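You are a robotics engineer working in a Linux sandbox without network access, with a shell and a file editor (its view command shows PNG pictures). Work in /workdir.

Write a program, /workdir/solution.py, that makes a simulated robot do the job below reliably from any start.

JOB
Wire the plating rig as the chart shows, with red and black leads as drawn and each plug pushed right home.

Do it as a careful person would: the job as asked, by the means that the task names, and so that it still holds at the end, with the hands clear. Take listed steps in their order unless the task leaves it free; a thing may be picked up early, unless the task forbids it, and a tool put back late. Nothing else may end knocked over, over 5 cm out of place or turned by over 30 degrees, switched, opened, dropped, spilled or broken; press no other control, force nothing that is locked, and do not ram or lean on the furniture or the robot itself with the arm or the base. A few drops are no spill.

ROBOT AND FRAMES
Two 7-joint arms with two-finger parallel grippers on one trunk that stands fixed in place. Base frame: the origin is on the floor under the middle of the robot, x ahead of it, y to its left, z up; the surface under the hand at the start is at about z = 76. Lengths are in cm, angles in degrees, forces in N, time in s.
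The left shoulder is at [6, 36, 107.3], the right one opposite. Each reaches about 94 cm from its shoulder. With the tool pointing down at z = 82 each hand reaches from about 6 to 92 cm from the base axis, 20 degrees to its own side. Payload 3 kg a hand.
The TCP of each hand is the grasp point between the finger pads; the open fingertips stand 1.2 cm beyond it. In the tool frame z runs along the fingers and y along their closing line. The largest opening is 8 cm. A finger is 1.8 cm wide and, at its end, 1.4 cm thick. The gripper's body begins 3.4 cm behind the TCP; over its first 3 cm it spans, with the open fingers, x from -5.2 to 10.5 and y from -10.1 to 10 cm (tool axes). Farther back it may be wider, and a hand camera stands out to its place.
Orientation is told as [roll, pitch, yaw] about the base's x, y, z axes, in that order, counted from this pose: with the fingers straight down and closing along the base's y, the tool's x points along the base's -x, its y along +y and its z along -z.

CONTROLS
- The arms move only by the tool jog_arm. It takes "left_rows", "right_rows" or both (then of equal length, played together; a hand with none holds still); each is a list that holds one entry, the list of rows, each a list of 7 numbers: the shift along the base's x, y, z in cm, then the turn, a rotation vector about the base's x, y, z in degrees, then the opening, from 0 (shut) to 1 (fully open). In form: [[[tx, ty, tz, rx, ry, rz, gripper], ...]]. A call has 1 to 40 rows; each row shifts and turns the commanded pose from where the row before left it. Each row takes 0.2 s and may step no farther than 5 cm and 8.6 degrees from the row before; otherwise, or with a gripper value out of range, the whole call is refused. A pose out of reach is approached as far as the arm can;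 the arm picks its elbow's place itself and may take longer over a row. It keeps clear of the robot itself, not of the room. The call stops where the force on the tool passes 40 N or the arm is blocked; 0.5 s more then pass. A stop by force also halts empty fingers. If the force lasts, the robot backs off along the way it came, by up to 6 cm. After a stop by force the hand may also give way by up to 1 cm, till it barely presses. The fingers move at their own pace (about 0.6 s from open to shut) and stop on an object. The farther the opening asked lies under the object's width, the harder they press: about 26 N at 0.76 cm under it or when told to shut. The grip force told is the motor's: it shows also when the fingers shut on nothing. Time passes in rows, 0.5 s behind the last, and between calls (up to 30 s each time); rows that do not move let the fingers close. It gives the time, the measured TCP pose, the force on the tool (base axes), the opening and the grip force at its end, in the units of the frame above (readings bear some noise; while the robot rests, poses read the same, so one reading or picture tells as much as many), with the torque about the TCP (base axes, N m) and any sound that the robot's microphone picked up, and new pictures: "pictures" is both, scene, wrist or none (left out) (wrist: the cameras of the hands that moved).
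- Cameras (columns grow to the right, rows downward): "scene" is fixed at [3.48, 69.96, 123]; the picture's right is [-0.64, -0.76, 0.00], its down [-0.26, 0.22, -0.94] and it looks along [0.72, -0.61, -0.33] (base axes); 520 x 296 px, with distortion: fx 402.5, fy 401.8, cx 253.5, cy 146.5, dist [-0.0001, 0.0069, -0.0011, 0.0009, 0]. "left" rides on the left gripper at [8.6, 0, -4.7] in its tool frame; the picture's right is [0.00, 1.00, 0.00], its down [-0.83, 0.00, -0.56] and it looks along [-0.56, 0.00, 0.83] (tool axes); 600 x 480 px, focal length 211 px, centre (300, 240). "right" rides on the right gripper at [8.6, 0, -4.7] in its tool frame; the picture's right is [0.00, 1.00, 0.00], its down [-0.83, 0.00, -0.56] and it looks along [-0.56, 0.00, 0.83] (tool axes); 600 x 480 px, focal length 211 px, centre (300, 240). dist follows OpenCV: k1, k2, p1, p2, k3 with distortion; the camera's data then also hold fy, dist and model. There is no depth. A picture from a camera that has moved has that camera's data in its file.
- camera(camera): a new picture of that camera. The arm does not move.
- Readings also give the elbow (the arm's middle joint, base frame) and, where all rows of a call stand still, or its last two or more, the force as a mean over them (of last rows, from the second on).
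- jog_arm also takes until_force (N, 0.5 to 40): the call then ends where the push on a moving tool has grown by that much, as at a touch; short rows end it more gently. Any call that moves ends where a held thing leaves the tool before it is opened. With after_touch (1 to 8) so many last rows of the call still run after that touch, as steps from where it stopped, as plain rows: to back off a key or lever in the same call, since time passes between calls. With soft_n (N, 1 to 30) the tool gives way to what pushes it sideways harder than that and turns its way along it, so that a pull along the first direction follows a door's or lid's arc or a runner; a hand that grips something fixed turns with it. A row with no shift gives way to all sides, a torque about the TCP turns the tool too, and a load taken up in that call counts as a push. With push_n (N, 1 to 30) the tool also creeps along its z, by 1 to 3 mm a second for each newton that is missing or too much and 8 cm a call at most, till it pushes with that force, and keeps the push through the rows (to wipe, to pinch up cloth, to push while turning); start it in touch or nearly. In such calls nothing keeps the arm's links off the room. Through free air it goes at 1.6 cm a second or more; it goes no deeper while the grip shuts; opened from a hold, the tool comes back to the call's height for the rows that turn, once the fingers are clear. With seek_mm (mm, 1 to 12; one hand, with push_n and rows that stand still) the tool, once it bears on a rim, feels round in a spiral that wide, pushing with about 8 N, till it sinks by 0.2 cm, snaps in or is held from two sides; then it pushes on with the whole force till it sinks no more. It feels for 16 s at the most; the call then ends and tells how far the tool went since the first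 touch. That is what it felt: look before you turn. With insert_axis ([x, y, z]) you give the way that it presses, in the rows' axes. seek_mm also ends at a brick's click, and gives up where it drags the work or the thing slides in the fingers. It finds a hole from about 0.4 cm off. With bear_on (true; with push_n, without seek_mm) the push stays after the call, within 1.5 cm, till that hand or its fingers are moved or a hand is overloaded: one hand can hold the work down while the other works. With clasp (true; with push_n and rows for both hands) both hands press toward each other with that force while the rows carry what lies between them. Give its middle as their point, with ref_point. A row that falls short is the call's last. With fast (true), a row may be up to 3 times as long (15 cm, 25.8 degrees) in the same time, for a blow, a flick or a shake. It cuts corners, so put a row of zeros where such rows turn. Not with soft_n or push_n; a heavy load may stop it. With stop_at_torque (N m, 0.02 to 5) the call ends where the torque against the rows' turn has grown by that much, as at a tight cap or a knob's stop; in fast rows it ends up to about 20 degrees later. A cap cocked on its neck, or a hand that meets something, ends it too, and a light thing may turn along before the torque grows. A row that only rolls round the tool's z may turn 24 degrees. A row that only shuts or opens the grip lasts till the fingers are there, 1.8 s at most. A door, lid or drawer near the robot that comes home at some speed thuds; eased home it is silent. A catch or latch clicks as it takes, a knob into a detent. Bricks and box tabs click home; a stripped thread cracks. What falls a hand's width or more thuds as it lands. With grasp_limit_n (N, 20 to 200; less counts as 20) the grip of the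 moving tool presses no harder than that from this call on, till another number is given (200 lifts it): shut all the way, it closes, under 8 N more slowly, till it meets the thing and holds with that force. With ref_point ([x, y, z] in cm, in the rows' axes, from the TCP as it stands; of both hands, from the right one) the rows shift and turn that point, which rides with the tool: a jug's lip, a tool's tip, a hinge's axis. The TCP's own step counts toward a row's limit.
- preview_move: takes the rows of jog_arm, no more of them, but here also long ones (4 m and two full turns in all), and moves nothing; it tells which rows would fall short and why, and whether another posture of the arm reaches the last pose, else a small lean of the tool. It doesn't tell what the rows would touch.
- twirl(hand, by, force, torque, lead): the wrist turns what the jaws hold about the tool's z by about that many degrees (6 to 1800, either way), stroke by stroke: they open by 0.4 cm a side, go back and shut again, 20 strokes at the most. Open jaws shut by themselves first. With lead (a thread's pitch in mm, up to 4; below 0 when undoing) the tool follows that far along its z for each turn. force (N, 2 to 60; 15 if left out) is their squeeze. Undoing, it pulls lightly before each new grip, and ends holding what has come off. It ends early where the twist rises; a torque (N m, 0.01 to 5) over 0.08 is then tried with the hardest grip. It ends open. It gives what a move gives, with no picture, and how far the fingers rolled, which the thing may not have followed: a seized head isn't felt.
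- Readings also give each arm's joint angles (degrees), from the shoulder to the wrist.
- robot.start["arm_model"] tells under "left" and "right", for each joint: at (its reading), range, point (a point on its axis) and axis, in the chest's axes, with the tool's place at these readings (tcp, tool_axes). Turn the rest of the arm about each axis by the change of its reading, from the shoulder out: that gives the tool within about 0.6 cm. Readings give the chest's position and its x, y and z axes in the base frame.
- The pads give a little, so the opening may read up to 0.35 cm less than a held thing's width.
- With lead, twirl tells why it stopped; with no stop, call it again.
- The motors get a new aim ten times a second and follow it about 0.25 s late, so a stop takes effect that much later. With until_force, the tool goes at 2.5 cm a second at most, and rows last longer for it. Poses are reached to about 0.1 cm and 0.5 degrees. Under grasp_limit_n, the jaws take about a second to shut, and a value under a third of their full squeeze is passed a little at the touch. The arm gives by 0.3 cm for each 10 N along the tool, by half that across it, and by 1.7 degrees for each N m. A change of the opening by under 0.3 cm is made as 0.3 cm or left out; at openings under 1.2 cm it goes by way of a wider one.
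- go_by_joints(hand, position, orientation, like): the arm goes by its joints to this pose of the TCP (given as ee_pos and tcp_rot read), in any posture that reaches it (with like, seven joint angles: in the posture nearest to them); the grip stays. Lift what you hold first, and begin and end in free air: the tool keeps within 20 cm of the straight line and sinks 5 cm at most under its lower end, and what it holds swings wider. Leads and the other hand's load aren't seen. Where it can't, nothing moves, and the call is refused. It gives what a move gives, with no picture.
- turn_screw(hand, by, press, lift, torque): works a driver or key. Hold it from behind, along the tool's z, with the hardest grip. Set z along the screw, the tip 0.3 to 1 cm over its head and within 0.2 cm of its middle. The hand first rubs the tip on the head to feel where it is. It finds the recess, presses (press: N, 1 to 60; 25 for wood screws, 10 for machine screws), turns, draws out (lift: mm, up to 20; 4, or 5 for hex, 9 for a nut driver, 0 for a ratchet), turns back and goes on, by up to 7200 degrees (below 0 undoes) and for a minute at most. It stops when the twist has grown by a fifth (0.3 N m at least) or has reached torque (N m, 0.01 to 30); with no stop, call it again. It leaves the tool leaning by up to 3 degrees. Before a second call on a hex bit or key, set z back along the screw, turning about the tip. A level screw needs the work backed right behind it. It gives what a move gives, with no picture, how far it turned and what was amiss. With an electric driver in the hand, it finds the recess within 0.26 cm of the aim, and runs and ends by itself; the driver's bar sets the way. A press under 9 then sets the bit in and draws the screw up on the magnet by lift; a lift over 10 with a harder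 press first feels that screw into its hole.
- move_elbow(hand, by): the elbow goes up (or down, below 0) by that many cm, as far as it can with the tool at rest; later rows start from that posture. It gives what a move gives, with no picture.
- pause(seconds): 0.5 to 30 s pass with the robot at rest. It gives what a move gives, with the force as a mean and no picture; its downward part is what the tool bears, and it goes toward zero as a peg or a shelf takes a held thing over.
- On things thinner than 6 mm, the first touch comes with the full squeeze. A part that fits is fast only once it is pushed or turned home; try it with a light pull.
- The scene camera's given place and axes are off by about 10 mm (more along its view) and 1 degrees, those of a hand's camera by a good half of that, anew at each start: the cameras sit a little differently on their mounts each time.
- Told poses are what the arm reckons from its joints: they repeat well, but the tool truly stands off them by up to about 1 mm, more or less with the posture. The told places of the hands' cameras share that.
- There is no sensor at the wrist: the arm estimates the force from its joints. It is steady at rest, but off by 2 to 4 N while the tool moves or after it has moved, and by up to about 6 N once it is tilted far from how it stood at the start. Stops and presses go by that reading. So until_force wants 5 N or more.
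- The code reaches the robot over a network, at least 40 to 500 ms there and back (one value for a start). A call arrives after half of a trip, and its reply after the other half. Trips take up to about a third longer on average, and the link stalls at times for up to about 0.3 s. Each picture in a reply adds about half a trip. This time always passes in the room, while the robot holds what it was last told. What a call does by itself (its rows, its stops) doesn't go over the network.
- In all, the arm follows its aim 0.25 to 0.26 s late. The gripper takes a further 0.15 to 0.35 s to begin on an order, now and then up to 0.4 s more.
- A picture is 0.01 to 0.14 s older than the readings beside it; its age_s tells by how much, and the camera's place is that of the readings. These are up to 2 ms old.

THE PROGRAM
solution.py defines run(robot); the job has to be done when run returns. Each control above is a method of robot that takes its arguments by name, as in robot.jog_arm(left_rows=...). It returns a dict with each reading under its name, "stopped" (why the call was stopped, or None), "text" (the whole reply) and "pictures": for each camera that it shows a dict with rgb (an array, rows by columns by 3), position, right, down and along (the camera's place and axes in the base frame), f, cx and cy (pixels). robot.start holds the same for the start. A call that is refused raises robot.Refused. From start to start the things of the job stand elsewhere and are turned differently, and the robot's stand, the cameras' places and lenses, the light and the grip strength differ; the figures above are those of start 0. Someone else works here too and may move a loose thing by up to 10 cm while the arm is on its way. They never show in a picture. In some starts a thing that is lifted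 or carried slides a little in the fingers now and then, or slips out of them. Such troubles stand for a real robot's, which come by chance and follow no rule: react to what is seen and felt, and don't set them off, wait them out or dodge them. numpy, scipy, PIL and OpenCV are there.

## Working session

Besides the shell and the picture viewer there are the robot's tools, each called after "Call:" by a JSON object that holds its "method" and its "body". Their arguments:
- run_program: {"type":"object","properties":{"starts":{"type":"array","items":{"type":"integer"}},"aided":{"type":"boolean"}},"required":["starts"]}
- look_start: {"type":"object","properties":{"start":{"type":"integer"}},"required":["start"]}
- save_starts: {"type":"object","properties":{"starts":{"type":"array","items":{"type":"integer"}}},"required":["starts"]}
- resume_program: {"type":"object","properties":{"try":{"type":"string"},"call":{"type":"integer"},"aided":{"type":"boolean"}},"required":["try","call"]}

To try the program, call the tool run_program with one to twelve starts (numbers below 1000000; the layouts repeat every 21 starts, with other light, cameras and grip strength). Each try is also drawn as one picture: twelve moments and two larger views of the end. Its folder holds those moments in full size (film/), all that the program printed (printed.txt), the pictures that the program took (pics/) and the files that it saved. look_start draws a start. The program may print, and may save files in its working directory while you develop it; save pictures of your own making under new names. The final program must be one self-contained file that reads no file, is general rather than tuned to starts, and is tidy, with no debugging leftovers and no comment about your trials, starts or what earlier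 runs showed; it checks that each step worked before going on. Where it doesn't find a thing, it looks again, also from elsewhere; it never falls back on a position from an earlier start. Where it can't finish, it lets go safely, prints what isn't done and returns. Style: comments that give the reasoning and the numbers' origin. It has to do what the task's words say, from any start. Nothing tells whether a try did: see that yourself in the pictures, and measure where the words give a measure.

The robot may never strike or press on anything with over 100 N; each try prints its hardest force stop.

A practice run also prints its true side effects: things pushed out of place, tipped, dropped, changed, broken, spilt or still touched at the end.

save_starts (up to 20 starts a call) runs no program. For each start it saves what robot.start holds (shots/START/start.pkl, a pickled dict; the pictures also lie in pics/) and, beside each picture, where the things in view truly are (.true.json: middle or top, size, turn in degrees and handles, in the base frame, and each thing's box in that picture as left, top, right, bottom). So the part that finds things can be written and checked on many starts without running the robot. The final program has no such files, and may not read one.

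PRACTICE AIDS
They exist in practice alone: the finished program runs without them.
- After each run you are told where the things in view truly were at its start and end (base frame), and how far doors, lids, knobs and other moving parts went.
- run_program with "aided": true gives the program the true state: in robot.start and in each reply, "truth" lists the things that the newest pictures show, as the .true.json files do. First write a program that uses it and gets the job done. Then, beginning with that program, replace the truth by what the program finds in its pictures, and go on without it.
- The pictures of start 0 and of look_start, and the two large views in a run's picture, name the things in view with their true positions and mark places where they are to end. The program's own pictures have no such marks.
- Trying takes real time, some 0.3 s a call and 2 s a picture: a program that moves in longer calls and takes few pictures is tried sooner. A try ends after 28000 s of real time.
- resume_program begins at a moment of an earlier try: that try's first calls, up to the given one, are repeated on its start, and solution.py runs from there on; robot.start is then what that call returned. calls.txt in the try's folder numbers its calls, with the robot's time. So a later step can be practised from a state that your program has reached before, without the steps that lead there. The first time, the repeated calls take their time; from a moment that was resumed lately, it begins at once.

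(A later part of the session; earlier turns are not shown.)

```bash
cd /workdir && cat dev/mk.sh && wc -l src/* && cat dev/dbg.py && cat dev/sumr.py
```

```text
#!/bin/bash
cd /workdir; cat src/p*.py $@ > solution.py; python3 -m py_compile solution.py && rm -rf __pycache__
   94 src/p0_head.py
  207 src/p1_hand.py
  138 src/p2_rig.py
  257 src/p3_leads.py
   84 src/p4_grips.py
  647 src/p5_job.py
 1427 total


# ---- development wrapper
import pickle as _pk, time as _tm
_LOG=[]
_look0=Hand.look
def _look(self):
    r=self.robot.camera(camera=self.side)
    p=Picture(self, r["pictures"][self.side])
    _LOG.append(dict(side=self.side,data=dict(p.data),tcp=p.tcp,tool=p.tool,width=p.width,mount=self.mount.copy(),origin=self.frame.origin.copy(),yaw=self.frame.yaw,truth=r.get('truth'),clock=r.get('clock'),call=len(_CALLS),rgb=p.data['rgb'],tag=str(len(_CALLS))))
    _CALLS.append('look %s #%d'%(self.side,len(_LOG)-1))
    return p
Hand.look=_look
_CALLS=[]
_jog0=Hand._jog
def _jog(self,rows,**o):
    o0=dict(o)
    s=_jog0(self,rows,**o); r=self.reading
    snd=[r['heard']] if r.get('heard') else []
    if r.get('truth') and self.opening==0 and self.width>.8:
        T=[self.frame.from_base(np.array(t['centre'])) for t in r['truth'] if t['name'].endswith('plug')]
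        if T:
            c=min(T,key=lambda c:np.linalg.norm(c-self.pose[:3])); d=c-self.pose[:3]; y=self.pose[3]
            if np.linalg.norm(d)<5: snd.append('inhand %.2f %.2f %.2f'%(d@heading(y),d@heading(y+90),d[2]))
    s0=s and s.replace('the force on the tool','F')[:75]
    _CALLS.append('%s n%d %s -> %s w%.2f F%s t%.1f %s %s'%(self.side,len(rows),o0,np.round(self.pose,2).tolist(),self.width,r[self.side+'_force'],r['clock'],s0 or '',snd or '')+' J%s'%np.round(r[self.side+'_joint angles']).astype(int).tolist())
    return s
Hand._jog=_jog
_print=print
def print(*a):
    _CALLS.append('## '+' '.join(map(str,a))); 
    if str(a[0]).startswith(('RESULT','not done','done')): _print(*a)
def _pl(p): return f"{p.colour[0]}({p.middle[0]:.1f},{p.middle[1]:.1f}) {p.yaw:.0f} s{p.score:.2f} c{crowding(p):.2f}"+(' U' if p.view.covered(p) else '')
def _wrap(cls,name,msg,after=None):
    f=getattr(cls,name)
    def g(self,*a,**k):
        if msg: print(msg(self,*a,**k))
        r=f(self,*a,**k)
        if after: print(after(self,r,*a))
        return r
    setattr(cls,name,g)
_wrap(Job,'rake',lambda s,p:'raking the '+_pl(p))
_wrap(Job,'take',lambda s,g,p:'taking %s %s lean %d back %d skew %d'%(_pl(p),g.hand.side,g.lean,g.backwards,g.skew))
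_wrap(Job,'tow',lambda s,h,c,e:'towing to %s'%np.round(e,1))
_wrap(Job,'lay_down',lambda s,g,p:'handing over at %s'%np.round(p,1))
_wrap(Job,'insert',lambda s,g,k:'inserting in %d'%k)
_wrap(Job,'push_home',lambda s,g,k,b=None:('pushing again %d'%k if b else 'pushing %d'%k)+' from %.2f'%(g.socket_pose(k,0)[0]-g.hand.pose[0]))
_wrap(Job,'loose_plugs',None,lambda s,r,v:'plugs: '+', '.join(_pl(p)+' L'*int(left_hand(p)) for p in r))
_wrap(Job,'far_end',None,lambda s,r,k,a:'far end of %d: %s'%(k,_pl(r)))
_wrap(Hand,'untwist',lambda s:'untwisting '+s.side)
_gap0=gap_at
def gap_at(p,k):
    g=_gap0(p,k); print('gap',k,g and round(g,2)); return g
_run0=run
def run(robot):
    _p=robot.pause
    def pause(**k):
        _CALLS.append('pause'); return _p(**k)
    robot.pause=pause
    _g=robot.go_by_joints
    def gbj(**k):
        r=_g(**k); _CALLS.append('go_by_joints %s t%.1f %s'%(r[k['hand']+'_joint angles'],r['clock'],r['stopped'])); return r
    robot.go_by_joints=gbj
    try: _run0(robot)
    finally:
        for l in _LOG: l.pop('rgb')
        _print('troubles',sum('## trouble' in c for c in _CALLS),'rakes',sum('## raking' in c for c in _CALLS),'relays',sum('## handing' in c for c in _CALLS),'snaps',sum("['snap" in c for c in _CALLS),'thuds',sum('thud' in c for c in _CALLS),'untwist',sum('## untwisting' in c for c in _CALLS),'repush',sum('## pushing again' in c for c in _CALLS))
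        _pk.dump(_LOG,open('log.pkl','wb')); open('trace.txt','w').write('\n'.join(_CALLS)+'\n')
import sys,glob,re
for d in sorted(glob.glob('/workdir/runs/%s*'%sys.argv[1])):
    try: T=open(d+'/trace.txt').read().split('\n')
    except: continue
    print(d.split('/')[-1])
    for k,l in enumerate(T):
        if l.startswith('## trouble') or 'thud' in l or 'passed its' in l or 'left the' in l or 'blocked' in l: print('   ',k+1,l[:200])
```

```bash
cd /workdir && cat src/p0_head.py src/p1_hand.py
```

```text
"""Wire the plating rig with five banana leads, as its chart shows.

Plan
  1. Find the rig, and use its ten sockets as a target to calibrate both hand cameras.  From
     then on, follow the rig by its lettering: it stands loose and slides under a firm push.
  2. Clear the strip in front of the rig, where the leads lie side by side or across each other:
     all but one are towed into lanes on the free bench to the left.  The hand is 20 cm wide,
     so leads close to the rig are first raked away from it.
  3. Make the connections from right to left, fetching one lead at a time.  In this order no
     finished loop of cord comes to lie on a plug that is still to be picked up.
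  4. Listen for each plug's snap and look at it after letting go; at the end look at all ten again.

Every step begins with a new look at the bench, so a lead that was moved or has slipped out of
the fingers is simply taken from where it now lies.

Lengths are in cm, angles in degrees, forces in N.  Unless told otherwise, places are in the
rig's frame: origin on the bench under the middle of the instruments' fronts, x into the
sockets, y to the left, z up.  A hand's pose is (x, y, z, yaw, lean): the fingers point down,
lean forward by `lean`, and `yaw` is the way in which a plug held between them points.
"""
import cv2
import numpy as np
from scipy.optimize import least_squares
from scipy.spatial.transform import Rotation

# The rig.  Its sizes were triangulated from hand-camera pictures.
SOCKET_NAMES = ["SWITCH BOX OUT", "SWITCH BOX IN", "POWER SUPPLY PLUS", "POWER SUPPLY MINUS",
                "AMMETER IN", "AMMETER OUT", "RHEOSTAT OUT", "RHEOSTAT IN",
                "TANK ANODE", "TANK CATHODE"]
SOCKET_COLOURS = ["red", "red", "red", "black", "red", "red", "black", "black", "red", "black"]
SOCKET_Z = 3.72
SOCKETS = np.array([[0, y, SOCKET_Z] for y in
                    (26.7, 22.1, 15.2, 10.6, 3.4, -1.2, -6.8, -11.4, -19.57, -24.17)])
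RING_RADIUS = 0.9
RIG_HALF_LENGTH = 30.0
BENCH_EDGE = -20.0
# What the hand must keep off, as (x from, y from, y to, top): the board, the five instruments,
# the toggle switch, the rheostat's knob, the tank's rods, and the chart and clutter behind.
OBSTACLES = [(-0.4, -30.0, 30.0, 0.7),
             (0.0, 20.2, 28.5, 6.8), (0.0, 7.2, 18.6, 8.8), (0.0, -3.2, 5.5, 9.8),
             (0.0, -13.1, -4.9, 6.8), (0.0, -28.6, -14.7, 6.8),
             (2.0, 22.0, 27.0, 9.5), (1.8, -11.5, -6.5, 9.0), (0.9, -28.6, -14.7, 10.2),
             (9.5, -200.0, 200.0, 30.0)]

# A plug, along its axis from its middle: strain relief, body, brass pin.
PLUG_TAIL, BODY_REAR, BODY_FRONT, PIN_TIP = -2.9, -1.9, 1.3, 2.9
PIN_LENGTH = PIN_TIP - BODY_FRONT
PLUG_RADIUS, CORD_RADIUS, CORD_LENGTH = 0.65, 0.22, 35.0

FULL_OPENING = 8.0
TOOL_DOWN = np.diag([-1.0, 1.0, -1.0])     # the tool's axes at zero roll, pitch and yaw


class Trouble(Exception):
    """A step did not work; the caller may look again and retry."""


def turn_z(angle):
    return Rotation.from_euler("z", angle, degrees=True).as_matrix()


def tool_axes(yaw, lean):
    return Rotation.from_euler("yz", [-lean, yaw], degrees=True).as_matrix() @ TOOL_DOWN


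def heading(yaw):
    """Level unit vector(s) for yaw angle(s)."""
    yaw = np.radians(yaw)
    return np.stack([np.cos(yaw), np.sin(yaw), np.zeros_like(yaw)], -1)


def wrap(angle):
    return (angle + 180.0) % 360.0 - 180.0


def unit(v):
    return v / np.linalg.norm(v, axis=-1, keepdims=True)


class Frame:
    """Where the rig stands in the robot's base frame."""

    def __init__(self):
        self.place(np.zeros(3), 0.0)

    def place(self, origin, yaw):
        self.origin, self.yaw, self.axes = np.array(origin, float), float(yaw), turn_z(yaw)

    def to_base(self, points):
        return points @ self.axes.T + self.origin

    def from_base(self, points):
        return (points - self.origin) @ self.axes


# --------------------------------------------------------------------------------------------
# Hands and their pictures

class Hand:
    """One arm with its gripper and camera, moved in the rig's frame."""

    # From the arm model: shoulder to wrist with the arm stretched, the wrist's offset from the
    # last joint's axis, and how far the TCP lies along that axis.
    STRETCH, WRIST_OFFSET, TOOL_LENGTH = 71.9, 8.8, 20.7

    def __init__(self, robot, side, frame):
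        self.robot, self.side, self.frame = robot, side, frame
        self.sign = 1 if side == "left" else -1
        model = robot.start["arm_model"][side]
        self.shoulder = (np.array(robot.start["chest position"])
                         + np.array(model["point"][0]) @ np.array(robot.start["chest axes"]))
        self.roll_range = model["range"][6]
        self.reading = robot.start
        self.opening = self.width
        # The camera's true seat: shift (cm) and turn (rad) in its own axes, focal length ratio.
        self.mount = np.zeros(7)
        self.height_error = 0.0     # what the arm reckons too high, as felt on the bench
        self.snapped = False        # whether a plug was heard to snap home

    @property
    def width(self):
        return self.reading[self.side + "_grip_width"]

    @property
    def pose(self):
        _, pitch, yaw = self.reading[self.side + "_tcp_rot"]
        place = self.frame.from_base(np.array(self.reading[self.side + "_ee_pos"]))
        return np.array([*place[:2], place[2] - self.height_error, wrap(yaw - self.frame.yaw), -pitch])

    @property
    def axes(self):
        """The tool's measured axes (columns), with what little roll it has."""
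        turn = Rotation.from_euler("xyz", self.reading[self.side + "_tcp_rot"], degrees=True)
        return self.frame.axes.T @ turn.as_matrix() @ TOOL_DOWN

    @property
    def twisted(self):
        """The arm picks its elbow's place itself.  Over many moves the elbow creeps outward and
        down, as the upper arm's roll tells, until a shoulder joint meets its stop."""
        return abs(self.reading[self.side + "_joint angles"][2]) > 45

    def untwist(self):
        """Go back to the posture that the arm had at first; the hand may swing by 20 cm."""
        try:
            self.reading = self.robot.go_by_joints(
                hand=self.side, position=self.reading[self.side + "_ee_pos"],
                orientation=self.reading[self.side + "_tcp_rot"],
                like=self.robot.start[self.side + "_joint angles"])
        except self.robot.Refused:
            self.reading = self.robot.move_elbow(hand=self.side, by=30)

    def reach_margin(self, pose):
        """Spare reach at a pose in cm; 10 degrees to the wrist's stop count as 1 cm."""
        axes = self.frame.axes @ tool_axes(*pose[3:])
        hub = self.frame.to_base(np.array(pose[:3])) - self.TOOL_LENGTH * axes[:, 2]
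        back = self.shoulder - hub
        across = unit(back - (back @ axes[:, 2]) * axes[:, 2])
        stretch = np.linalg.norm(back - self.WRIST_OFFSET * across)
        roll = self.sign * np.degrees(np.arctan2(across @ axes[:, 1], across @ axes[:, 0]))
        return min(self.STRETCH - stretch, (self.roll_range[1] - roll) / 10,
                   (roll - self.roll_range[0]) / 10)

    def move(self, *poses, opening=None, step=4.5, turn=8.0, touch=None):
        """Go through the poses in straight lines, `step` cm or `turn` degrees a row.

        With `touch` (N) the move ends where it meets that force, and True is returned then.
        Any other stop raises Trouble.
        """
        if opening is not None:
            self.opening = opening
        last, axes, rows = self.pose, self.axes, []
        for goal in np.array(poses, float):
            way = goal - last
            count = max(np.linalg.norm(way[:3]) / step, np.linalg.norm(way[3:]) / turn, 1)
            count = int(np.ceil(count))
            for i in range(1, count + 1):
                next_axes = tool_axes(*(last + way * i / count)[3:])
                spin = Rotation.from_matrix(next_axes @ axes.T).as_rotvec(degrees=True)
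                rows.append([*(self.frame.axes @ way[:3] / count), *(self.frame.axes @ spin)])
                axes = next_axes
            last = goal
        for first in range(0, len(rows), 40):
            stopped = self._jog(rows[first:first + 40], **({"until_force": touch} if touch else {}))
            if stopped and touch:
                return True
            if stopped:
                raise Trouble(f"the {self.side} hand {stopped}")
        if np.linalg.norm(self.pose[:3] - last[:3]) > 1.0:
            raise Trouble(f"the {self.side} hand fell short of its goal")
        return False

    def shift(self, x=0.0, y=0.0, z=0.0, **options):
        return self.move(self.pose + [x, y, z, 0, 0], **options)

    def grip(self, opening):
        """Set the fingers and give them time; returns the width that they stop at."""
        self.opening = opening
        self._jog([[0.0] * 6] * 3)
        return self.width

    def seek(self, radius_mm, force):
        """Feel round for a hole while pushing along the rig's x."""
        self._jog([[0.0] * 6] * 3, seek_mm=radius_mm, push_n=force,
                  insert_axis=[*map(float, self.frame.axes[:, 0])])

    def thrust(self, x):
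        """Aim briskly at a place farther along the rig's x, then ease off.

        The arm is a spring of about 33 N/cm, so the aim limits both the force and how far the
        rig can be shoved.  Aiming 1 mm up keeps the leaning hand from bearing down on the pin.
        """
        stopped = self._jog([[*(self.frame.axes @ [x - self.pose[0], 0, 0.1]), 0, 0, 0], [0.0] * 6])
        if not stopped:
            self._jog([[*(self.frame.axes @ [min(self.pose[0] - x + 0.1, 0), 0, -0.1]), 0, 0, 0]])

    def _jog(self, rows, **options):
        opening = float(np.clip(self.opening / FULL_OPENING, 0, 1))
        options[self.side + "_rows"] = [[[*map(float, row), opening] for row in rows]]
        try:
            self.reading = self.robot.jog_arm(pictures="none", **options)
        except self.robot.Refused as refusal:
            raise Trouble(f"a move was refused: {refusal}")
        self.snapped |= "snap" in str(self.reading.get("heard"))
        return self.reading["stopped"]

    def look(self):
        return Picture(self, self.robot.camera(camera=self.side)["pictures"][self.side])


class Picture:
    """A hand camera's picture, which can be sampled at places in the rig's frame."""

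    def __init__(self, hand, data):
        self.hand, self.frame, self.data = hand, hand.frame, data
        self.rgb = np.asarray(data["rgb"], np.float32)
        self.told_axes = np.array([data["right"], data["down"], data["along"]], float).T
        self.tcp = self.frame.to_base(hand.pose[:3])
        self.tool, self.width = self.frame.axes @ hand.axes, hand.width

    def camera(self):
        """The camera's place and axes in the base frame, corrected for its true seat."""
        mount = self.hand.mount
        return (np.array(self.data["position"]) + self.told_axes @ mount[:3],
                self.told_axes @ Rotation.from_rotvec(mount[3:6]).as_matrix())

    @property
    def eye(self):
        return self.frame.from_base(self.camera()[0])

    def project_base(self, points):
        place, axes = self.camera()
        seen = (points - place) @ axes
        scale = self.data["f"] * (1 + self.hand.mount[6]) / np.maximum(seen[..., 2:], 1e-3)
        return seen[..., :2] * scale + [self.data["cx"], self.data["cy"]]

    def project(self, points):
        return self.project_base(self.frame.to_base(points))

    def unhidden(self):
        """1 where the picture shows the room, 0 where it shows the hand itself."""
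        mask = np.ones(self.rgb.shape[:2], np.float32)
        half = self.width / 2
        # Each finger's outline with 2 mm to spare, and the underside of the hand's body.
        parts = [[(x, side * (half + y), z) for x in (-1.2, 1.2)
                  for y, z in ((-0.2, 1.4), (1.7, 1.4), (-0.2, -3.6), (3.0, -3.6))]
                 for side in (-1, 1)]
        parts.append([(x, y, z) for x in (2.6,) for y in (-12, 12) for z in (-3.2, -7.0)])
        for corners in parts:
            pixels = self.project_base(np.array(corners) @ self.tool.T + self.tcp)
            cv2.fillConvexPoly(mask, cv2.convexHull(np.int32(np.round(pixels))), 0)
        return mask

    def sample(self, points):
        """Colours at a 2-D array of places, and whether each of them is in view."""
        pixels = self.project(points)
        return pick(self.rgb, pixels), pick(self.unhidden(), pixels, outside=0) > 0.99


def pick(image, pixels, outside=None):
    """Interpolate an image at a 2-D array of (column, row) places."""
    pixels = np.clip(pixels, -1e4, 1e4).astype(np.float32)
    border = cv2.BORDER_REPLICATE if outside is None else cv2.BORDER_CONSTANT
    return cv2.remap(image, pixels, None, cv2.INTER_LINEAR, borderMode=border,
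                     borderValue=outside or 0)


def redness(rgb):
    """About 0.6 on the red plastic in any light, and 0 or less on grey, yellow, green or blue."""
    return (rgb[..., 0] - rgb[..., 1:].max(-1)) / (rgb.max(-1) + 12)


def peak(scores, within=True):
    """Where a 2-D array is largest, to a fraction of a cell; None if that is no true summit."""
    row, column = np.unravel_index(np.where(within, scores, -np.inf).argmax(), scores.shape)
    if not (0 < row < scores.shape[0] - 1 and 0 < column < scores.shape[1] - 1):
        return None
    lines = scores[row - 1:row + 2, column], scores[row, column - 1:column + 2]
    if np.max(lines) > scores[row, column]:
        return None
    return np.array([row, column]) + [(a - c) / (2 * (a - 2 * b + c) - 1e-9) for a, b, c in lines]
```

```bash
cd /workdir && cat src/p2_rig.py src/p3_leads.py src/p4_grips.py
```

```text
# --------------------------------------------------------------------------------------------
# Finding the rig and calibrating the cameras on it

def find_rig(pictures, bench_height):
    """The rig's rough origin and yaw from its yellow, green and blue boxes, or None."""
    boxes = [OBSTACLES[1], OBSTACLES[4], OBSTACLES[5]]
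    xs, ys, yaws = np.arange(45.0, 100.0), np.arange(-45.0, 45.0), np.arange(-30.0, 31.0, 2.0)
    origins = np.stack(np.meshgrid(xs, ys, [bench_height], indexing="ij"), -1).reshape(-1, 1, 3)
    scores = np.zeros((len(boxes), len(yaws), len(origins)))
    for picture in pictures:
        red, green, blue = np.moveaxis(cv2.GaussianBlur(picture.rgb, (0, 0), 1.5), -1, 0)
        tints = [np.minimum(red, green) - blue, green - np.maximum(red, blue),
                 np.minimum(blue - green, green - red)]
        for k, (tint, full, (_, right, left, _)) in enumerate(zip(tints, (0.5, 0.2, 0.22), boxes)):
            paint = np.clip(2 * tint / (picture.rgb.max(-1) + 12) / full - 1, 0, 1)
            along = np.linspace(right + 1, left - 1, 5)
            # The colour must fill the box's front, and must not go on over the bench before it.
            front = [(0, y, z) for y in along for z in (1.3, 2.4, 5.2)]
            around = [(-0.5, y, 0) for y in along] + [(0, right - 1, 1), (0, left + 1, 1)]
            for j, yaw in enumerate(yaws):
                points = origins + np.array(front + around) @ turn_z(yaw).T
                found = pick(paint, picture.project_base(points), outside=0)
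                score = found[:, :len(front)].mean(1) - found[:, len(front):].mean(1)
                scores[k, j] = np.maximum(scores[k, j], score)
    total = scores.mean(0)
    j, i = np.unravel_index(total.argmax(), total.shape)
    return (origins[i, 0], yaws[j]) if total[j, i] > 0.45 else None


def find_sockets(picture, search):
    """{socket: pixel} for the empty sockets that a picture shows within `search` cm of their places."""
    cell = 0.1
    half, slack = round(1.3 / cell), round(search / cell)
    steps = np.arange(-half - slack, half + slack + 1) * cell
    grid = np.stack(np.meshgrid([0.0], steps, steps, indexing="ij"), -1)[0]
    radius = np.linalg.norm(grid[slack:-slack, slack:-slack], axis=-1)
    # The bright metal bush takes up the ring's inner third.
    ring = ((radius < RING_RADIUS) & (radius > 0.3)) + 0.4 * (radius <= 0.3)
    ring = cv2.GaussianBlur(ring.astype(np.float32), (0, 0), 1.2)
    matches = []
    for socket, colour in zip(SOCKETS, SOCKET_COLOURS):
        rgb, visible = picture.sample(socket + grid)
        image = redness(rgb) if colour == "red" else -rgb.mean(-1)
        match = cv2.matchTemplate(image, ring, cv2.TM_CCOEFF_NORMED)
        match[cv2.blur(np.float32(visible), ring.shape)[half:-half, half:-half] < 0.999] = 0
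        matches.append(np.maximum(match, 0))
    # The rings must agree on their shift, which keeps any one from taking its neighbour's place.
    agreed = sum(cv2.dilate(match, np.ones((9, 9))) ** 4 + match ** 4 for match in matches)
    apart = np.indices(agreed.shape).T - np.unravel_index(agreed.argmax(), agreed.shape)
    near = np.linalg.norm(apart, axis=-1).T < 1.3 / cell
    found = {}
    for k, match in enumerate(matches):
        best = peak(match, near)
        if best is not None and match[near].max() > 0.78:
            found[k] = picture.project(SOCKETS[k] + [0, *(best - slack) * cell])
    return found


def adjust(frame, hands, sightings):
    """Fit the rig's place and the cameras' seats to (picture, {socket: pixel}) sightings.

    Returns the median miss in pixels.  The priors are the told uncertainty of the mounts.
    """
    prior = np.tile([0.6] * 3 + [np.radians(0.6)] * 3 + [0.005], len(hands))

    def misses(values):
        frame.place(values[:3], values[3])
        for hand, mount in zip(hands, values[4:].reshape(-1, 7)):
            hand.mount = mount
        pixels = [picture.project(SOCKETS[list(found)]) - list(found.values())
                  for picture, found in sightings if found]
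        return np.concatenate([np.concatenate(pixels).ravel(), values[4:] / prior])

    start = np.concatenate([frame.origin, [frame.yaw]] + [hand.mount for hand in hands])
    fit = least_squares(misses, start, loss="soft_l1", x_scale=np.r_[np.ones(4), prior])
    return np.median(np.abs(misses(fit.x)[:-len(prior)]))


class Labels:
    """The lettering above each socket.  Plugs never hide it, so it tells where the rig has slid
    to: the rig stands loose, and at its ends it gives way at about the force that a plug needs."""

    CELL, SLACK = 0.08, 22      # the lettering is looked for within 22 cells of its last place

    def __init__(self, pictures):
        self.grids, self.looks = [], []
        margin, inner = self.SLACK * self.CELL, (slice(self.SLACK, -self.SLACK),) * 2
        for k, y in enumerate(SOCKETS[:, 1]):
            _, right, left, _ = OBSTACLES[1 + k // 2]
            ys = np.arange(max(y - 2.8, right + 0.4) - margin, min(y + 2.8, left - 0.4) + margin, self.CELL)
            zs = np.arange(5.0 - margin, 6.5 + margin, self.CELL)
            grid = np.stack(np.meshgrid([0.05], ys, zs, indexing="ij"), -1)[0]
            look = 0
            for picture in pictures:
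                detail, visible = (image[inner] for image in self.detail(picture, grid))
                # The nearer pictures are the sharper ones.
                weight = visible.all() * 1e4 / np.sum((SOCKETS[k] - picture.eye) ** 2)
                look = look + weight * (detail - detail.mean()) / (detail.std() + 1)
            self.grids.append(grid)
            self.looks.append(np.float32(look))

    @staticmethod
    def detail(picture, grid):
        rgb, visible = picture.sample(grid)
        grey = rgb.mean(-1)
        return cv2.GaussianBlur(grey, (0, 0), 1.5) - cv2.GaussianBlur(grey, (0, 0), 8), np.float32(visible)

    def follow(self, picture):
        """Move the rig's frame to where a picture shows the rig; False if it is far from there."""
        frame, places, pixels, in_view = picture.frame, [], [], 0
        for grid, look in zip(self.grids, self.looks):
            place = grid.mean((0, 1))
            away, aside, _ = np.abs(place - picture.eye)
            if aside > 1.5 * away:
                continue            # too much aslant to be measured well
            detail, visible = self.detail(picture, grid)
            match = cv2.matchTemplate(detail, look, cv2.TM_CCOEFF_NORMED)
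            match[cv2.matchTemplate(visible, np.ones_like(look), cv2.TM_CCORR) < look.size - 0.5] = 0
            if not match[self.SLACK, self.SLACK]:
                continue            # hidden, so that anything found would be something else
            in_view += 1
            best = peak(match)
            if best is not None and match.max() > 0.8:      # true matches give 0.85 to 0.99
                places.append(place)
                pixels.append(picture.project(place + [0, *(best - self.SLACK) * self.CELL]))
        origin, yaw = frame.origin, frame.yaw

        def misses(change):
            frame.place(origin + [*change[:2], 0], yaw + change[2])
            # A match is good to half a pixel; 3 mm or 0.3 degrees would be a large slide.
            return np.r_[(picture.project(np.array(places)) - pixels).ravel() / 0.5, change / 0.3]

        if in_view >= 4 and len(places) < in_view / 3:
            return False
        if places:
            misses(least_squares(misses, np.zeros(3), loss="soft_l1", f_scale=2.0).x)
        return True

# --------------------------------------------------------------------------------------------
# Seeing loose leads

PLUG_SCORE = 0.82
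SEATED_EDGE = -3.08     # where the rear edge of a plug's body is seen when it is right home


class Plug:
    """A plug that lies on the bench: its colour, middle, and the way its pin points."""

    def __init__(self, colour, middle, yaw, score):
        self.colour, self.middle, self.yaw, self.score = colour, middle, wrap(yaw), score
        self.view = None        # the BenchView that shows it

    def at(self, along):
        return self.middle + along * heading(self.yaw)

    def __str__(self):
        return f"{self.colour} plug at ({self.middle[0]:.1f}, {self.middle[1]:.1f})"


def plug_probes(middle, yaws, eye):
    """Named groups of points in and around plugs' outlines as seen from `eye`, for each yaw."""
    axis = heading(yaws)[:, None]
    view = unit(middle - eye)
    side = unit(np.cross(axis, view))
    # Seen at a slant, the body's round end faces reach out along its axis by this much.
    bulge = PLUG_RADIUS * np.abs(axis @ view)[..., None] / np.sqrt(1 - (axis @ view) ** 2)[..., None]

    def points(alongs, asides, stretch=0.0):
        along, aside = (g.reshape(1, -1, 1) for g in np.meshgrid(alongs, asides))
        return middle + (along + stretch * bulge) * axis + aside * side

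    inner, outer = (-0.42, 0.0, 0.42), 0.95
    return {"rear": points((-1.65, -1.2, -0.7), inner), "front": points((0.0, 0.55, 1.05), inner),
            "left": points(np.linspace(-1.6, 1.0, 6), (outer,)),
            "right": points(np.linspace(-1.6, 1.0, 6), (-outer,)),
            "ahead": points((1.6, 2.0), (-0.5, 0.5), 0.65),
            "behind": points((-2.2, -2.6), (-0.62, 0.62), -0.3),
            "cord": points((-2.3, -2.8, -3.4, -4.0), (0.0,)),
            "pin": points((1.9, 2.2, 2.5), (0.0,), 0.3),
            "beyond": points((3.5, 4.0, 4.5), (0.0,))}


class BenchView:
    """A picture laid flat on the bench, as maps of red plastic, black plastic and brass."""

    HEIGHT = 0.4                # between a cord's axis and a plug's

    def __init__(self, picture, bounds, cell):
        self.eye, self.cell = picture.eye, cell
        (x0, x1), (y0, y1) = bounds
        self.corner = np.array([x0, y0])
        grid = np.stack(np.meshgrid(np.arange(x0, x1, cell), np.arange(y0, y1, cell),
                                    [self.HEIGHT], indexing="ij"), -1)[:, :, 0]
        rgb, visible = picture.sample(grid)
        rig = [(x, y, z) for x in (-0.4, 8.0) for y in (-30, 30) for z in (0.0, 10.2)]
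        behind_rig = np.zeros(picture.rgb.shape[:2], np.float32)
        outline = np.clip(picture.project(np.array(rig)), -3e4, 3e4)
        cv2.fillConvexPoly(behind_rig, cv2.convexHull(np.int32(outline)), 1)
        hidden = (pick(behind_rig, picture.project(grid)) > 0) & (grid[..., 0] > -0.6)
        self.visible = np.float32(visible & ~hidden & (grid[..., 0] > BENCH_EDGE))
        # The bare bench is grey, which takes out the camera's colour cast.
        bare = rgb[self.visible > 0]
        cast = np.median(bare / (bare.mean(-1, keepdims=True) + 1), 0) if len(bare) else 1.0
        rgb = self.rgb = cv2.GaussianBlur(np.float32(rgb / cast), (0, 0), 0.08 / cell)
        red = np.clip((redness(rgb) - 0.08) / 0.36, 0, 1)
        # Black is judged against the bench close by, so that broad shadows drop out.
        value = rgb.max(-1)
        disc = cv2.getStructuringElement(cv2.MORPH_ELLIPSE, (int(3.0 / cell) | 1,) * 2)
        bench = cv2.morphologyEx(cv2.GaussianBlur(value * self.visible, (0, 0), 0.2 / cell),
                                 cv2.MORPH_CLOSE, disc)
        black = np.clip((0.85 - value / (bench + 1)) / 0.38, 0, 1) * (1 - red)
        brass = np.clip((np.minimum(rgb[..., 0], rgb[..., 1]) - rgb[..., 2]) / (value + 12) / 0.2, 0, 1)
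        self.maps = {"red": red * self.visible, "black": black * self.visible,
                     "brass": brass * self.visible}
        # The red's strength, against the strongest red close by.
        chroma = (rgb[..., 0] - rgb[..., 1:].mean(-1)) * (self.maps["red"] > 0.2)
        self.red_strength = chroma / (cv2.dilate(chroma, disc) + 1)

    def cells(self, points):
        """The map's (column, row) at which places in space appear."""
        flat = self.eye + (points - self.eye) * ((self.HEIGHT - self.eye[2])
                                                 / (points[..., 2:] - self.eye[2]))
        return ((flat[..., :2] - self.corner) / self.cell)[..., ::-1]

    def read(self, image, points):
        return pick(image, self.cells(points).reshape(len(points), -1, 2),
                    outside=0).reshape(points.shape[:-1])

    def fit_plug(self, colour, middle, yaws, reach, spacing):
        """The best-fitting plug within `reach` of a place."""
        steps = np.arange(-reach, reach + 1e-6, spacing)
        shifts = np.stack(np.meshgrid(steps, steps, [0.0]), -1).reshape(-1, 3)
        probes = plug_probes(middle, yaws, self.eye)

        def mean(name, image=self.maps[colour]):
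            places = self.cells(probes[name])[None] + shifts[:, None, None, 1::-1] / self.cell
            return pick(image, places.reshape(len(shifts), -1, 2),
                        outside=0).reshape(places.shape[:-1]).mean(-1)

        # A thick body that ends where it should, with a brass pin ahead and a cord behind.  A
        # plug scores 0.9 to 1.6; stains and cords that lie side by side stay under that.
        rear, front = mean("rear"), mean("front")
        score = (0.4 * np.minimum(rear, front) + 0.2 * rear + 0.4 * front + 0.1 * mean("cord")
                 - 0.15 * (mean("left") + mean("right") + mean("beyond")) - 0.5 * mean("ahead")
                 - 0.25 * (mean("behind") + mean("pin")) + 0.5 * mean("pin", self.maps["brass"]))
        i, j = np.unravel_index(score.argmax(), score.shape)
        return Plug(colour, middle + shifts[i], yaws[j], score[i, j])

    def refine(self, plug):
        return self.fit_plug(plug.colour, plug.middle, plug.yaw + np.arange(-12.0, 13.0, 2.0),
                             0.48, 0.06)

    def plugs(self, filled):
        """Every loose plug in view; `filled` are the sockets that hold one already."""
        found = []
        for colour in ("red", "black"):
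            thick = cv2.GaussianBlur(self.maps[colour], (0, 0), 0.5 / self.cell)
            block = round(1.5 / self.cell)
            near = cv2.dilate(thick, np.ones((block, block)))[::block, ::block]
            for index in np.argwhere(near > 0.5):
                place = np.array([*(self.corner + index * block * self.cell), PLUG_RADIUS])
                plug = self.fit_plug(colour, place, np.arange(0.0, 360.0, 10.0), 0.75, 0.25)
                if plug.score > 0.55:
                    found.append(self.refine(plug))
        for socket in filled:
            seated = self.cells(SOCKETS[socket] + [[-1.0, 0, 0], [-3.0, 0, 0]])
            found = [plug for plug in found if self.cell * np.linalg.norm(
                seated - self.cells(plug.middle), axis=1).min() > 1.8]
        for plug in found:
            plug.view = self
        return distinct([plug for plug in found if plug.score > PLUG_SCORE and self.read(
            self.visible, np.array([[plug.at(BODY_REAR), plug.at(1.8)]])).min() > 0.5])

    def clutter(self, place, yaw, alongs, asides):
        """0 to 1: how much of a cord or plug lies on a patch of the bench."""
        along, aside = (g[..., None] for g in np.meshgrid(alongs, asides))
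        points = np.array([*place[:2], 0.3]) + along * heading(yaw) + aside * heading(yaw + 90)
        # Stains on the bench reach about half way to black.
        found = np.maximum(self.read(self.maps["red"], points) * 2 - 0.4,
                           self.read(self.maps["black"], points) * 2.5 - 1.0)
        return np.sort(np.clip(found, 0, 1), axis=None)[-len(alongs):].mean()

    def trace(self, colour, start, yaw, length):
        """Follow a cord in steps of 1 cm, keeping the 500 best guesses.

        Yields, after each step, the guesses' paths, headings and costs.  A step over bare
        bench costs 1, one out of sight 0.6, and sharp bends cost extra.
        """
        turns = np.array([-20.0, -11.0, -5.0, 0.0, 5.0, 11.0, 20.0])
        image = self.maps[colour] + 0.4 * (1 - self.visible)
        paths, yaws, costs = np.array([[start]]), np.array([yaw]), np.zeros(1)
        for _ in range(length):
            yaws = (yaws[:, None] + turns).ravel()
            parents = np.repeat(np.arange(len(paths)), len(turns))
            ends = paths[parents, -1] + heading(yaws)
            seen = self.read(image, np.stack([ends, ends - 0.5 * heading(yaws)], 1)).mean(1)
            costs = (costs[:, None] + 0.4 * (turns / 20) ** 2).ravel() + 1 - seen
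            order = costs.argsort()
            states = np.round(np.c_[ends[order, :2] / 0.25, yaws[order] / 8])
            best = order[np.sort(np.unique(states, axis=0, return_index=True)[1])[:500]]
            paths = np.concatenate([paths[parents[best]], ends[best, None]], 1)
            yaws, costs = yaws[best], costs[best]
            yield paths, yaws, costs

    def cord(self, plug, length):
        """Points 1 cm apart along a loose plug's cord, from the plug's tail on."""
        start = np.array([*plug.at(PLUG_TAIL)[:2], CORD_RADIUS])
        *_, (paths, _, _) = self.trace(plug.colour, start, plug.yaw + 180, length)
        return paths[0]

    def covered(self, plug):
        """Whether a lead of the other colour lies on top of a plug's cord.

        At a crossing the red keeps 0.75 or more of its strength if it is on top, else under 0.3.
        """
        cord = np.vstack([[*plug.at(BODY_REAR)[:2], CORD_RADIUS], self.cord(plug, 30)])
        steps = np.diff(cord, axis=0)[:, None]
        middle = cord[:-1, None] + np.arange(0, 1, 0.125)[:, None] * steps
        aside = np.linspace(-0.48, 0.48, 13)[:, None] * np.cross([0, 0, 1], unit(steps))
        strip = (middle[:, :, None] + aside[:, None]).reshape(-1, 13, 3)
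        red = self.read(self.red_strength, strip) > 0.45
        if plug.colour == "red":
            gaps = ~red.any(1) & (self.read(self.visible, strip).min(1) > 0.99)
            return bool(np.any(gaps & (self.read(self.maps["black"], strip).max(1) > 0.5)))
        _, pieces = cv2.connectedComponents(np.uint8(red))
        return bool(np.intersect1d(pieces[:, 0], pieces[:, -1]).any())

    def slant(self, plug):
        """How far a plug's cord strays across the strip.  Such a lead was dropped on the others."""
        return np.ptp(np.r_[self.cord(plug, 28)[:, 0], plug.middle[0]])

    def other_end(self, socket, plugs):
        """Which of the loose plugs hangs on the cord that comes out of a socket, or None."""
        tail = SOCKETS[socket] + [PLUG_TAIL - BODY_FRONT, 0, 0]
        start = np.array([*(self.corner + self.cells(tail)[::-1] * self.cell), self.HEIGHT])
        colour = SOCKET_COLOURS[socket]
        best, best_cost = None, 0.85
        steps = self.trace(colour, start, 180.0, round(CORD_LENGTH) + 6)
        for length, (paths, yaws, costs) in enumerate(steps, 1):
            for plug in (plug for plug in plugs if plug.colour == colour):
                miss = np.linalg.norm((paths[:, -1] - plug.at(PLUG_TAIL))[:, :2], axis=1)
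                cost = (costs + 2 * miss + np.abs(wrap(yaws - plug.yaw)) / 15).min()
                # The cord's raised end looks up to 4 cm longer or shorter than it is.
                cost = cost / length + 0.05 * max(abs(length - CORD_LENGTH) - 4, 0)
                if cost < best_cost:
                    best, best_cost = plug, cost
        return best


def left_hand(plug):
    """Whether a loose plug is the left-hand one of its lead."""
    return plug.yaw > 10 and plug.view.cord(plug, 20)[-1, 1] < plug.middle[1] + 4


def distinct(plugs):
    """Keep the best fit of each plug that was found more than once."""
    kept = []
    for plug in sorted(plugs, key=lambda plug: -plug.score):
        def same(other):
            apart = other.at(-0.3) - plug.at(-0.3)
            along = abs(apart @ heading(other.yaw))
            return (along < 3.0 and apart @ apart - along ** 2 < 0.9 ** 2
                    or np.linalg.norm(other.at(2.2) - plug.at(2.2)) < 0.9)
        if not any(same(other) for other in kept):
            kept.append(plug)
    return kept


def gap_at(picture, socket):
    """How far the plug in a socket stands out from home, or None if the socket holds none.

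    The measure is the rear edge of the plug's body, seen from above against the bench.
    """
    cell = 0.04
    along, aside = np.arange(-6.0, -1.2, cell), np.arange(-40, 41)[:, None, None] * cell
    view = unit(SOCKETS[socket] + [-3.2, 0, 0] - picture.eye)
    side = unit(np.cross([1.0, 0, 0], view))
    # At a slant the outline ends at the far rim of the body's end face.
    depth = 0.6 * np.sign(view[0]) * unit(view * [0, 1, 1])
    rgb, _ = picture.sample(SOCKETS[socket] + depth + along[:, None] * [1, 0, 0] + aside * side)
    shade = 2 * redness(rgb) if SOCKET_COLOURS[socket] == "red" else -np.log(rgb.mean(-1) + 8)
    shade = cv2.GaussianBlur(shade, (0, 0), 0.05 / cell)
    # First the body's middle line, from a stretch that it covers however deep its pin is in.
    across = shade[:, (along > -2.9) & (along < -2.0)].mean(1)
    inner, outer, rows = round(0.5 / cell), round(0.85 / cell), np.arange(30, 51)
    contrast = sum(across[rows + k * inner] - across[rows + k * outer] for k in (-1, 1)) / 2
    middle = rows[contrast.argmax()]
    # Then the place where both of its flanks begin.  A plug gives 0.4 to 1.5 in both measures.
    flanks, near = shade[[middle - inner, middle + inner]], round(0.2 / cell)
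    steps = (flanks[:, 2 * near:] - flanks[:, :-2 * near]) * (along[near:-near] < -2.6)
    edge = steps.mean(0).argmax()
    if contrast.max() < 0.2 or steps[:, edge].min() < 0.1:
        return None
    return SEATED_EDGE - along[near + edge]


# --------------------------------------------------------------------------------------------
# Where a hand fits, and how it can hold a plug

FLY_Z = 12.5        # fingertips above everything on the rig
CARRY_Z = 8.8       # the hand's body above everything on the rig, and no higher
PICK_OPENING = 2.6  # 6 mm to spare on each side of a plug
PLUG_LEAN = 22.0    # the least lean at which the hand stays off the instruments at a socket


def fingertip_drop(lean):
    """How far the fingers' lowest corner lies under the TCP."""
    return 1.23 * np.cos(np.radians(lean)) + 0.87 * np.sin(np.radians(abs(lean)))


def hand_shape(opening):
    """Points that fill the hand, in the tool's axes."""
    half = opening / 2
    parts = [(-0.9, 0.9, half + 1.4, -1.0, 1.2), (-1.1, 1.1, half + 2.7, -3.4, -1.0),   # fingers
             (-2.5, 2.5, 10.1, -9.0, -3.4),                                             # body
             (-5.2, -2.5, 2.5, -9.0, -4.3), (2.5, 10.5, 2.5, -9.0, -5.0)]     # bracket, camera
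    return np.concatenate([
        np.stack(np.meshgrid(*[np.linspace(a, b, int((b - a) / 1.2) + 2) for a, b in
                               ((x0, x1), (-y, y), (z0, z1))]), -1).reshape(-1, 3)
        for x0, x1, y, z0, z1 in parts])


OPEN_HAND, SHUT_HAND = hand_shape(PICK_OPENING), hand_shape(0.0)


def fits(pose, filled, shape=OPEN_HAND, margin=0.5):
    """Whether the hand at a pose keeps off the rig and what sticks out of the `filled` sockets."""
    x, y, z = (shape @ tool_axes(*pose[3:]).T + pose[:3]).T
    # The plug, and its stiff cord, which is still 3 cm above the bench at 8.5 cm from the rig.
    plugs = [(front, SOCKETS[k, 1] - 0.7, SOCKETS[k, 1] + 0.7, top)
             for k in filled for front, top in ((-4.5, SOCKET_Z + 0.7), (-8.5, 3.2))]
    return not any(((x > front - margin) & (y > right - margin) & (y < left + margin)
                    & (z < top + margin)).any() for front, right, left, top in OBSTACLES + plugs)


def at_height(pose, z):
    return np.array([*pose[:2], z, *pose[3:]])


class Grip:
    """A way to hold a plug.

    Only a leaning grip with the pin away from the camera can plug it in.  An upright grip keeps
    the fingertips above the height of a cord, so that it never pinches a neighbouring lead.
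    With `skew` the hand comes down turned by that much, and the plug turns as the fingers shut.
    """

    def __init__(self, hand, lean=PLUG_LEAN, backwards=False, skew=0.0):
        self.hand, self.lean, self.backwards, self.skew = hand, lean, backwards, skew
        # For plugging, the pads take the body's rear half and so stay off the instrument's front.
        self.along = -1.1 if lean else -0.3
        # The TCP's height over the plug's axis.
        self.rise = fingertip_drop(lean) + (0.1 if lean else 2 * CORD_RADIUS + 0.06) - PLUG_RADIUS

    def pose(self, middle, yaw):
        """The hand's pose when the held plug is level at that place and yaw."""
        place = np.array(middle) + self.along * heading(yaw) + [0, 0, self.rise]
        return np.array([*place, wrap(yaw + 180 * self.backwards), self.lean])

    def taking_pose(self, middle, yaw):
        return self.pose([*middle[:2], PLUG_RADIUS], yaw) + [0, 0, 0, self.skew, 0]

    def socket_pose(self, socket, gap):
        """The hand's pose when the plug's body is `gap` short of a socket."""
        return self.pose(SOCKETS[socket] - [BODY_FRONT + gap, 0, 0], 0.0)

    def reaches(self, pose, spare=0.5):
        return min(self.hand.reach_margin(pose),
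                   self.hand.reach_margin(at_height(pose, FLY_Z))) > spare

    def serves(self, socket):
        return self.lean > 0 and self.reaches(self.socket_pose(socket, 0.0), 1.0)


def crowding(plug):
    """0 to 1: how much lies where the fingers have to come down and shut beside a plug."""
    asides = np.arange(1.0, PICK_OPENING / 2 + 1.55, 0.15)
    return plug.view.clutter(plug.middle, plug.yaw, np.linspace(-2.4, 0.6, 9), np.r_[-asides, asides])
```

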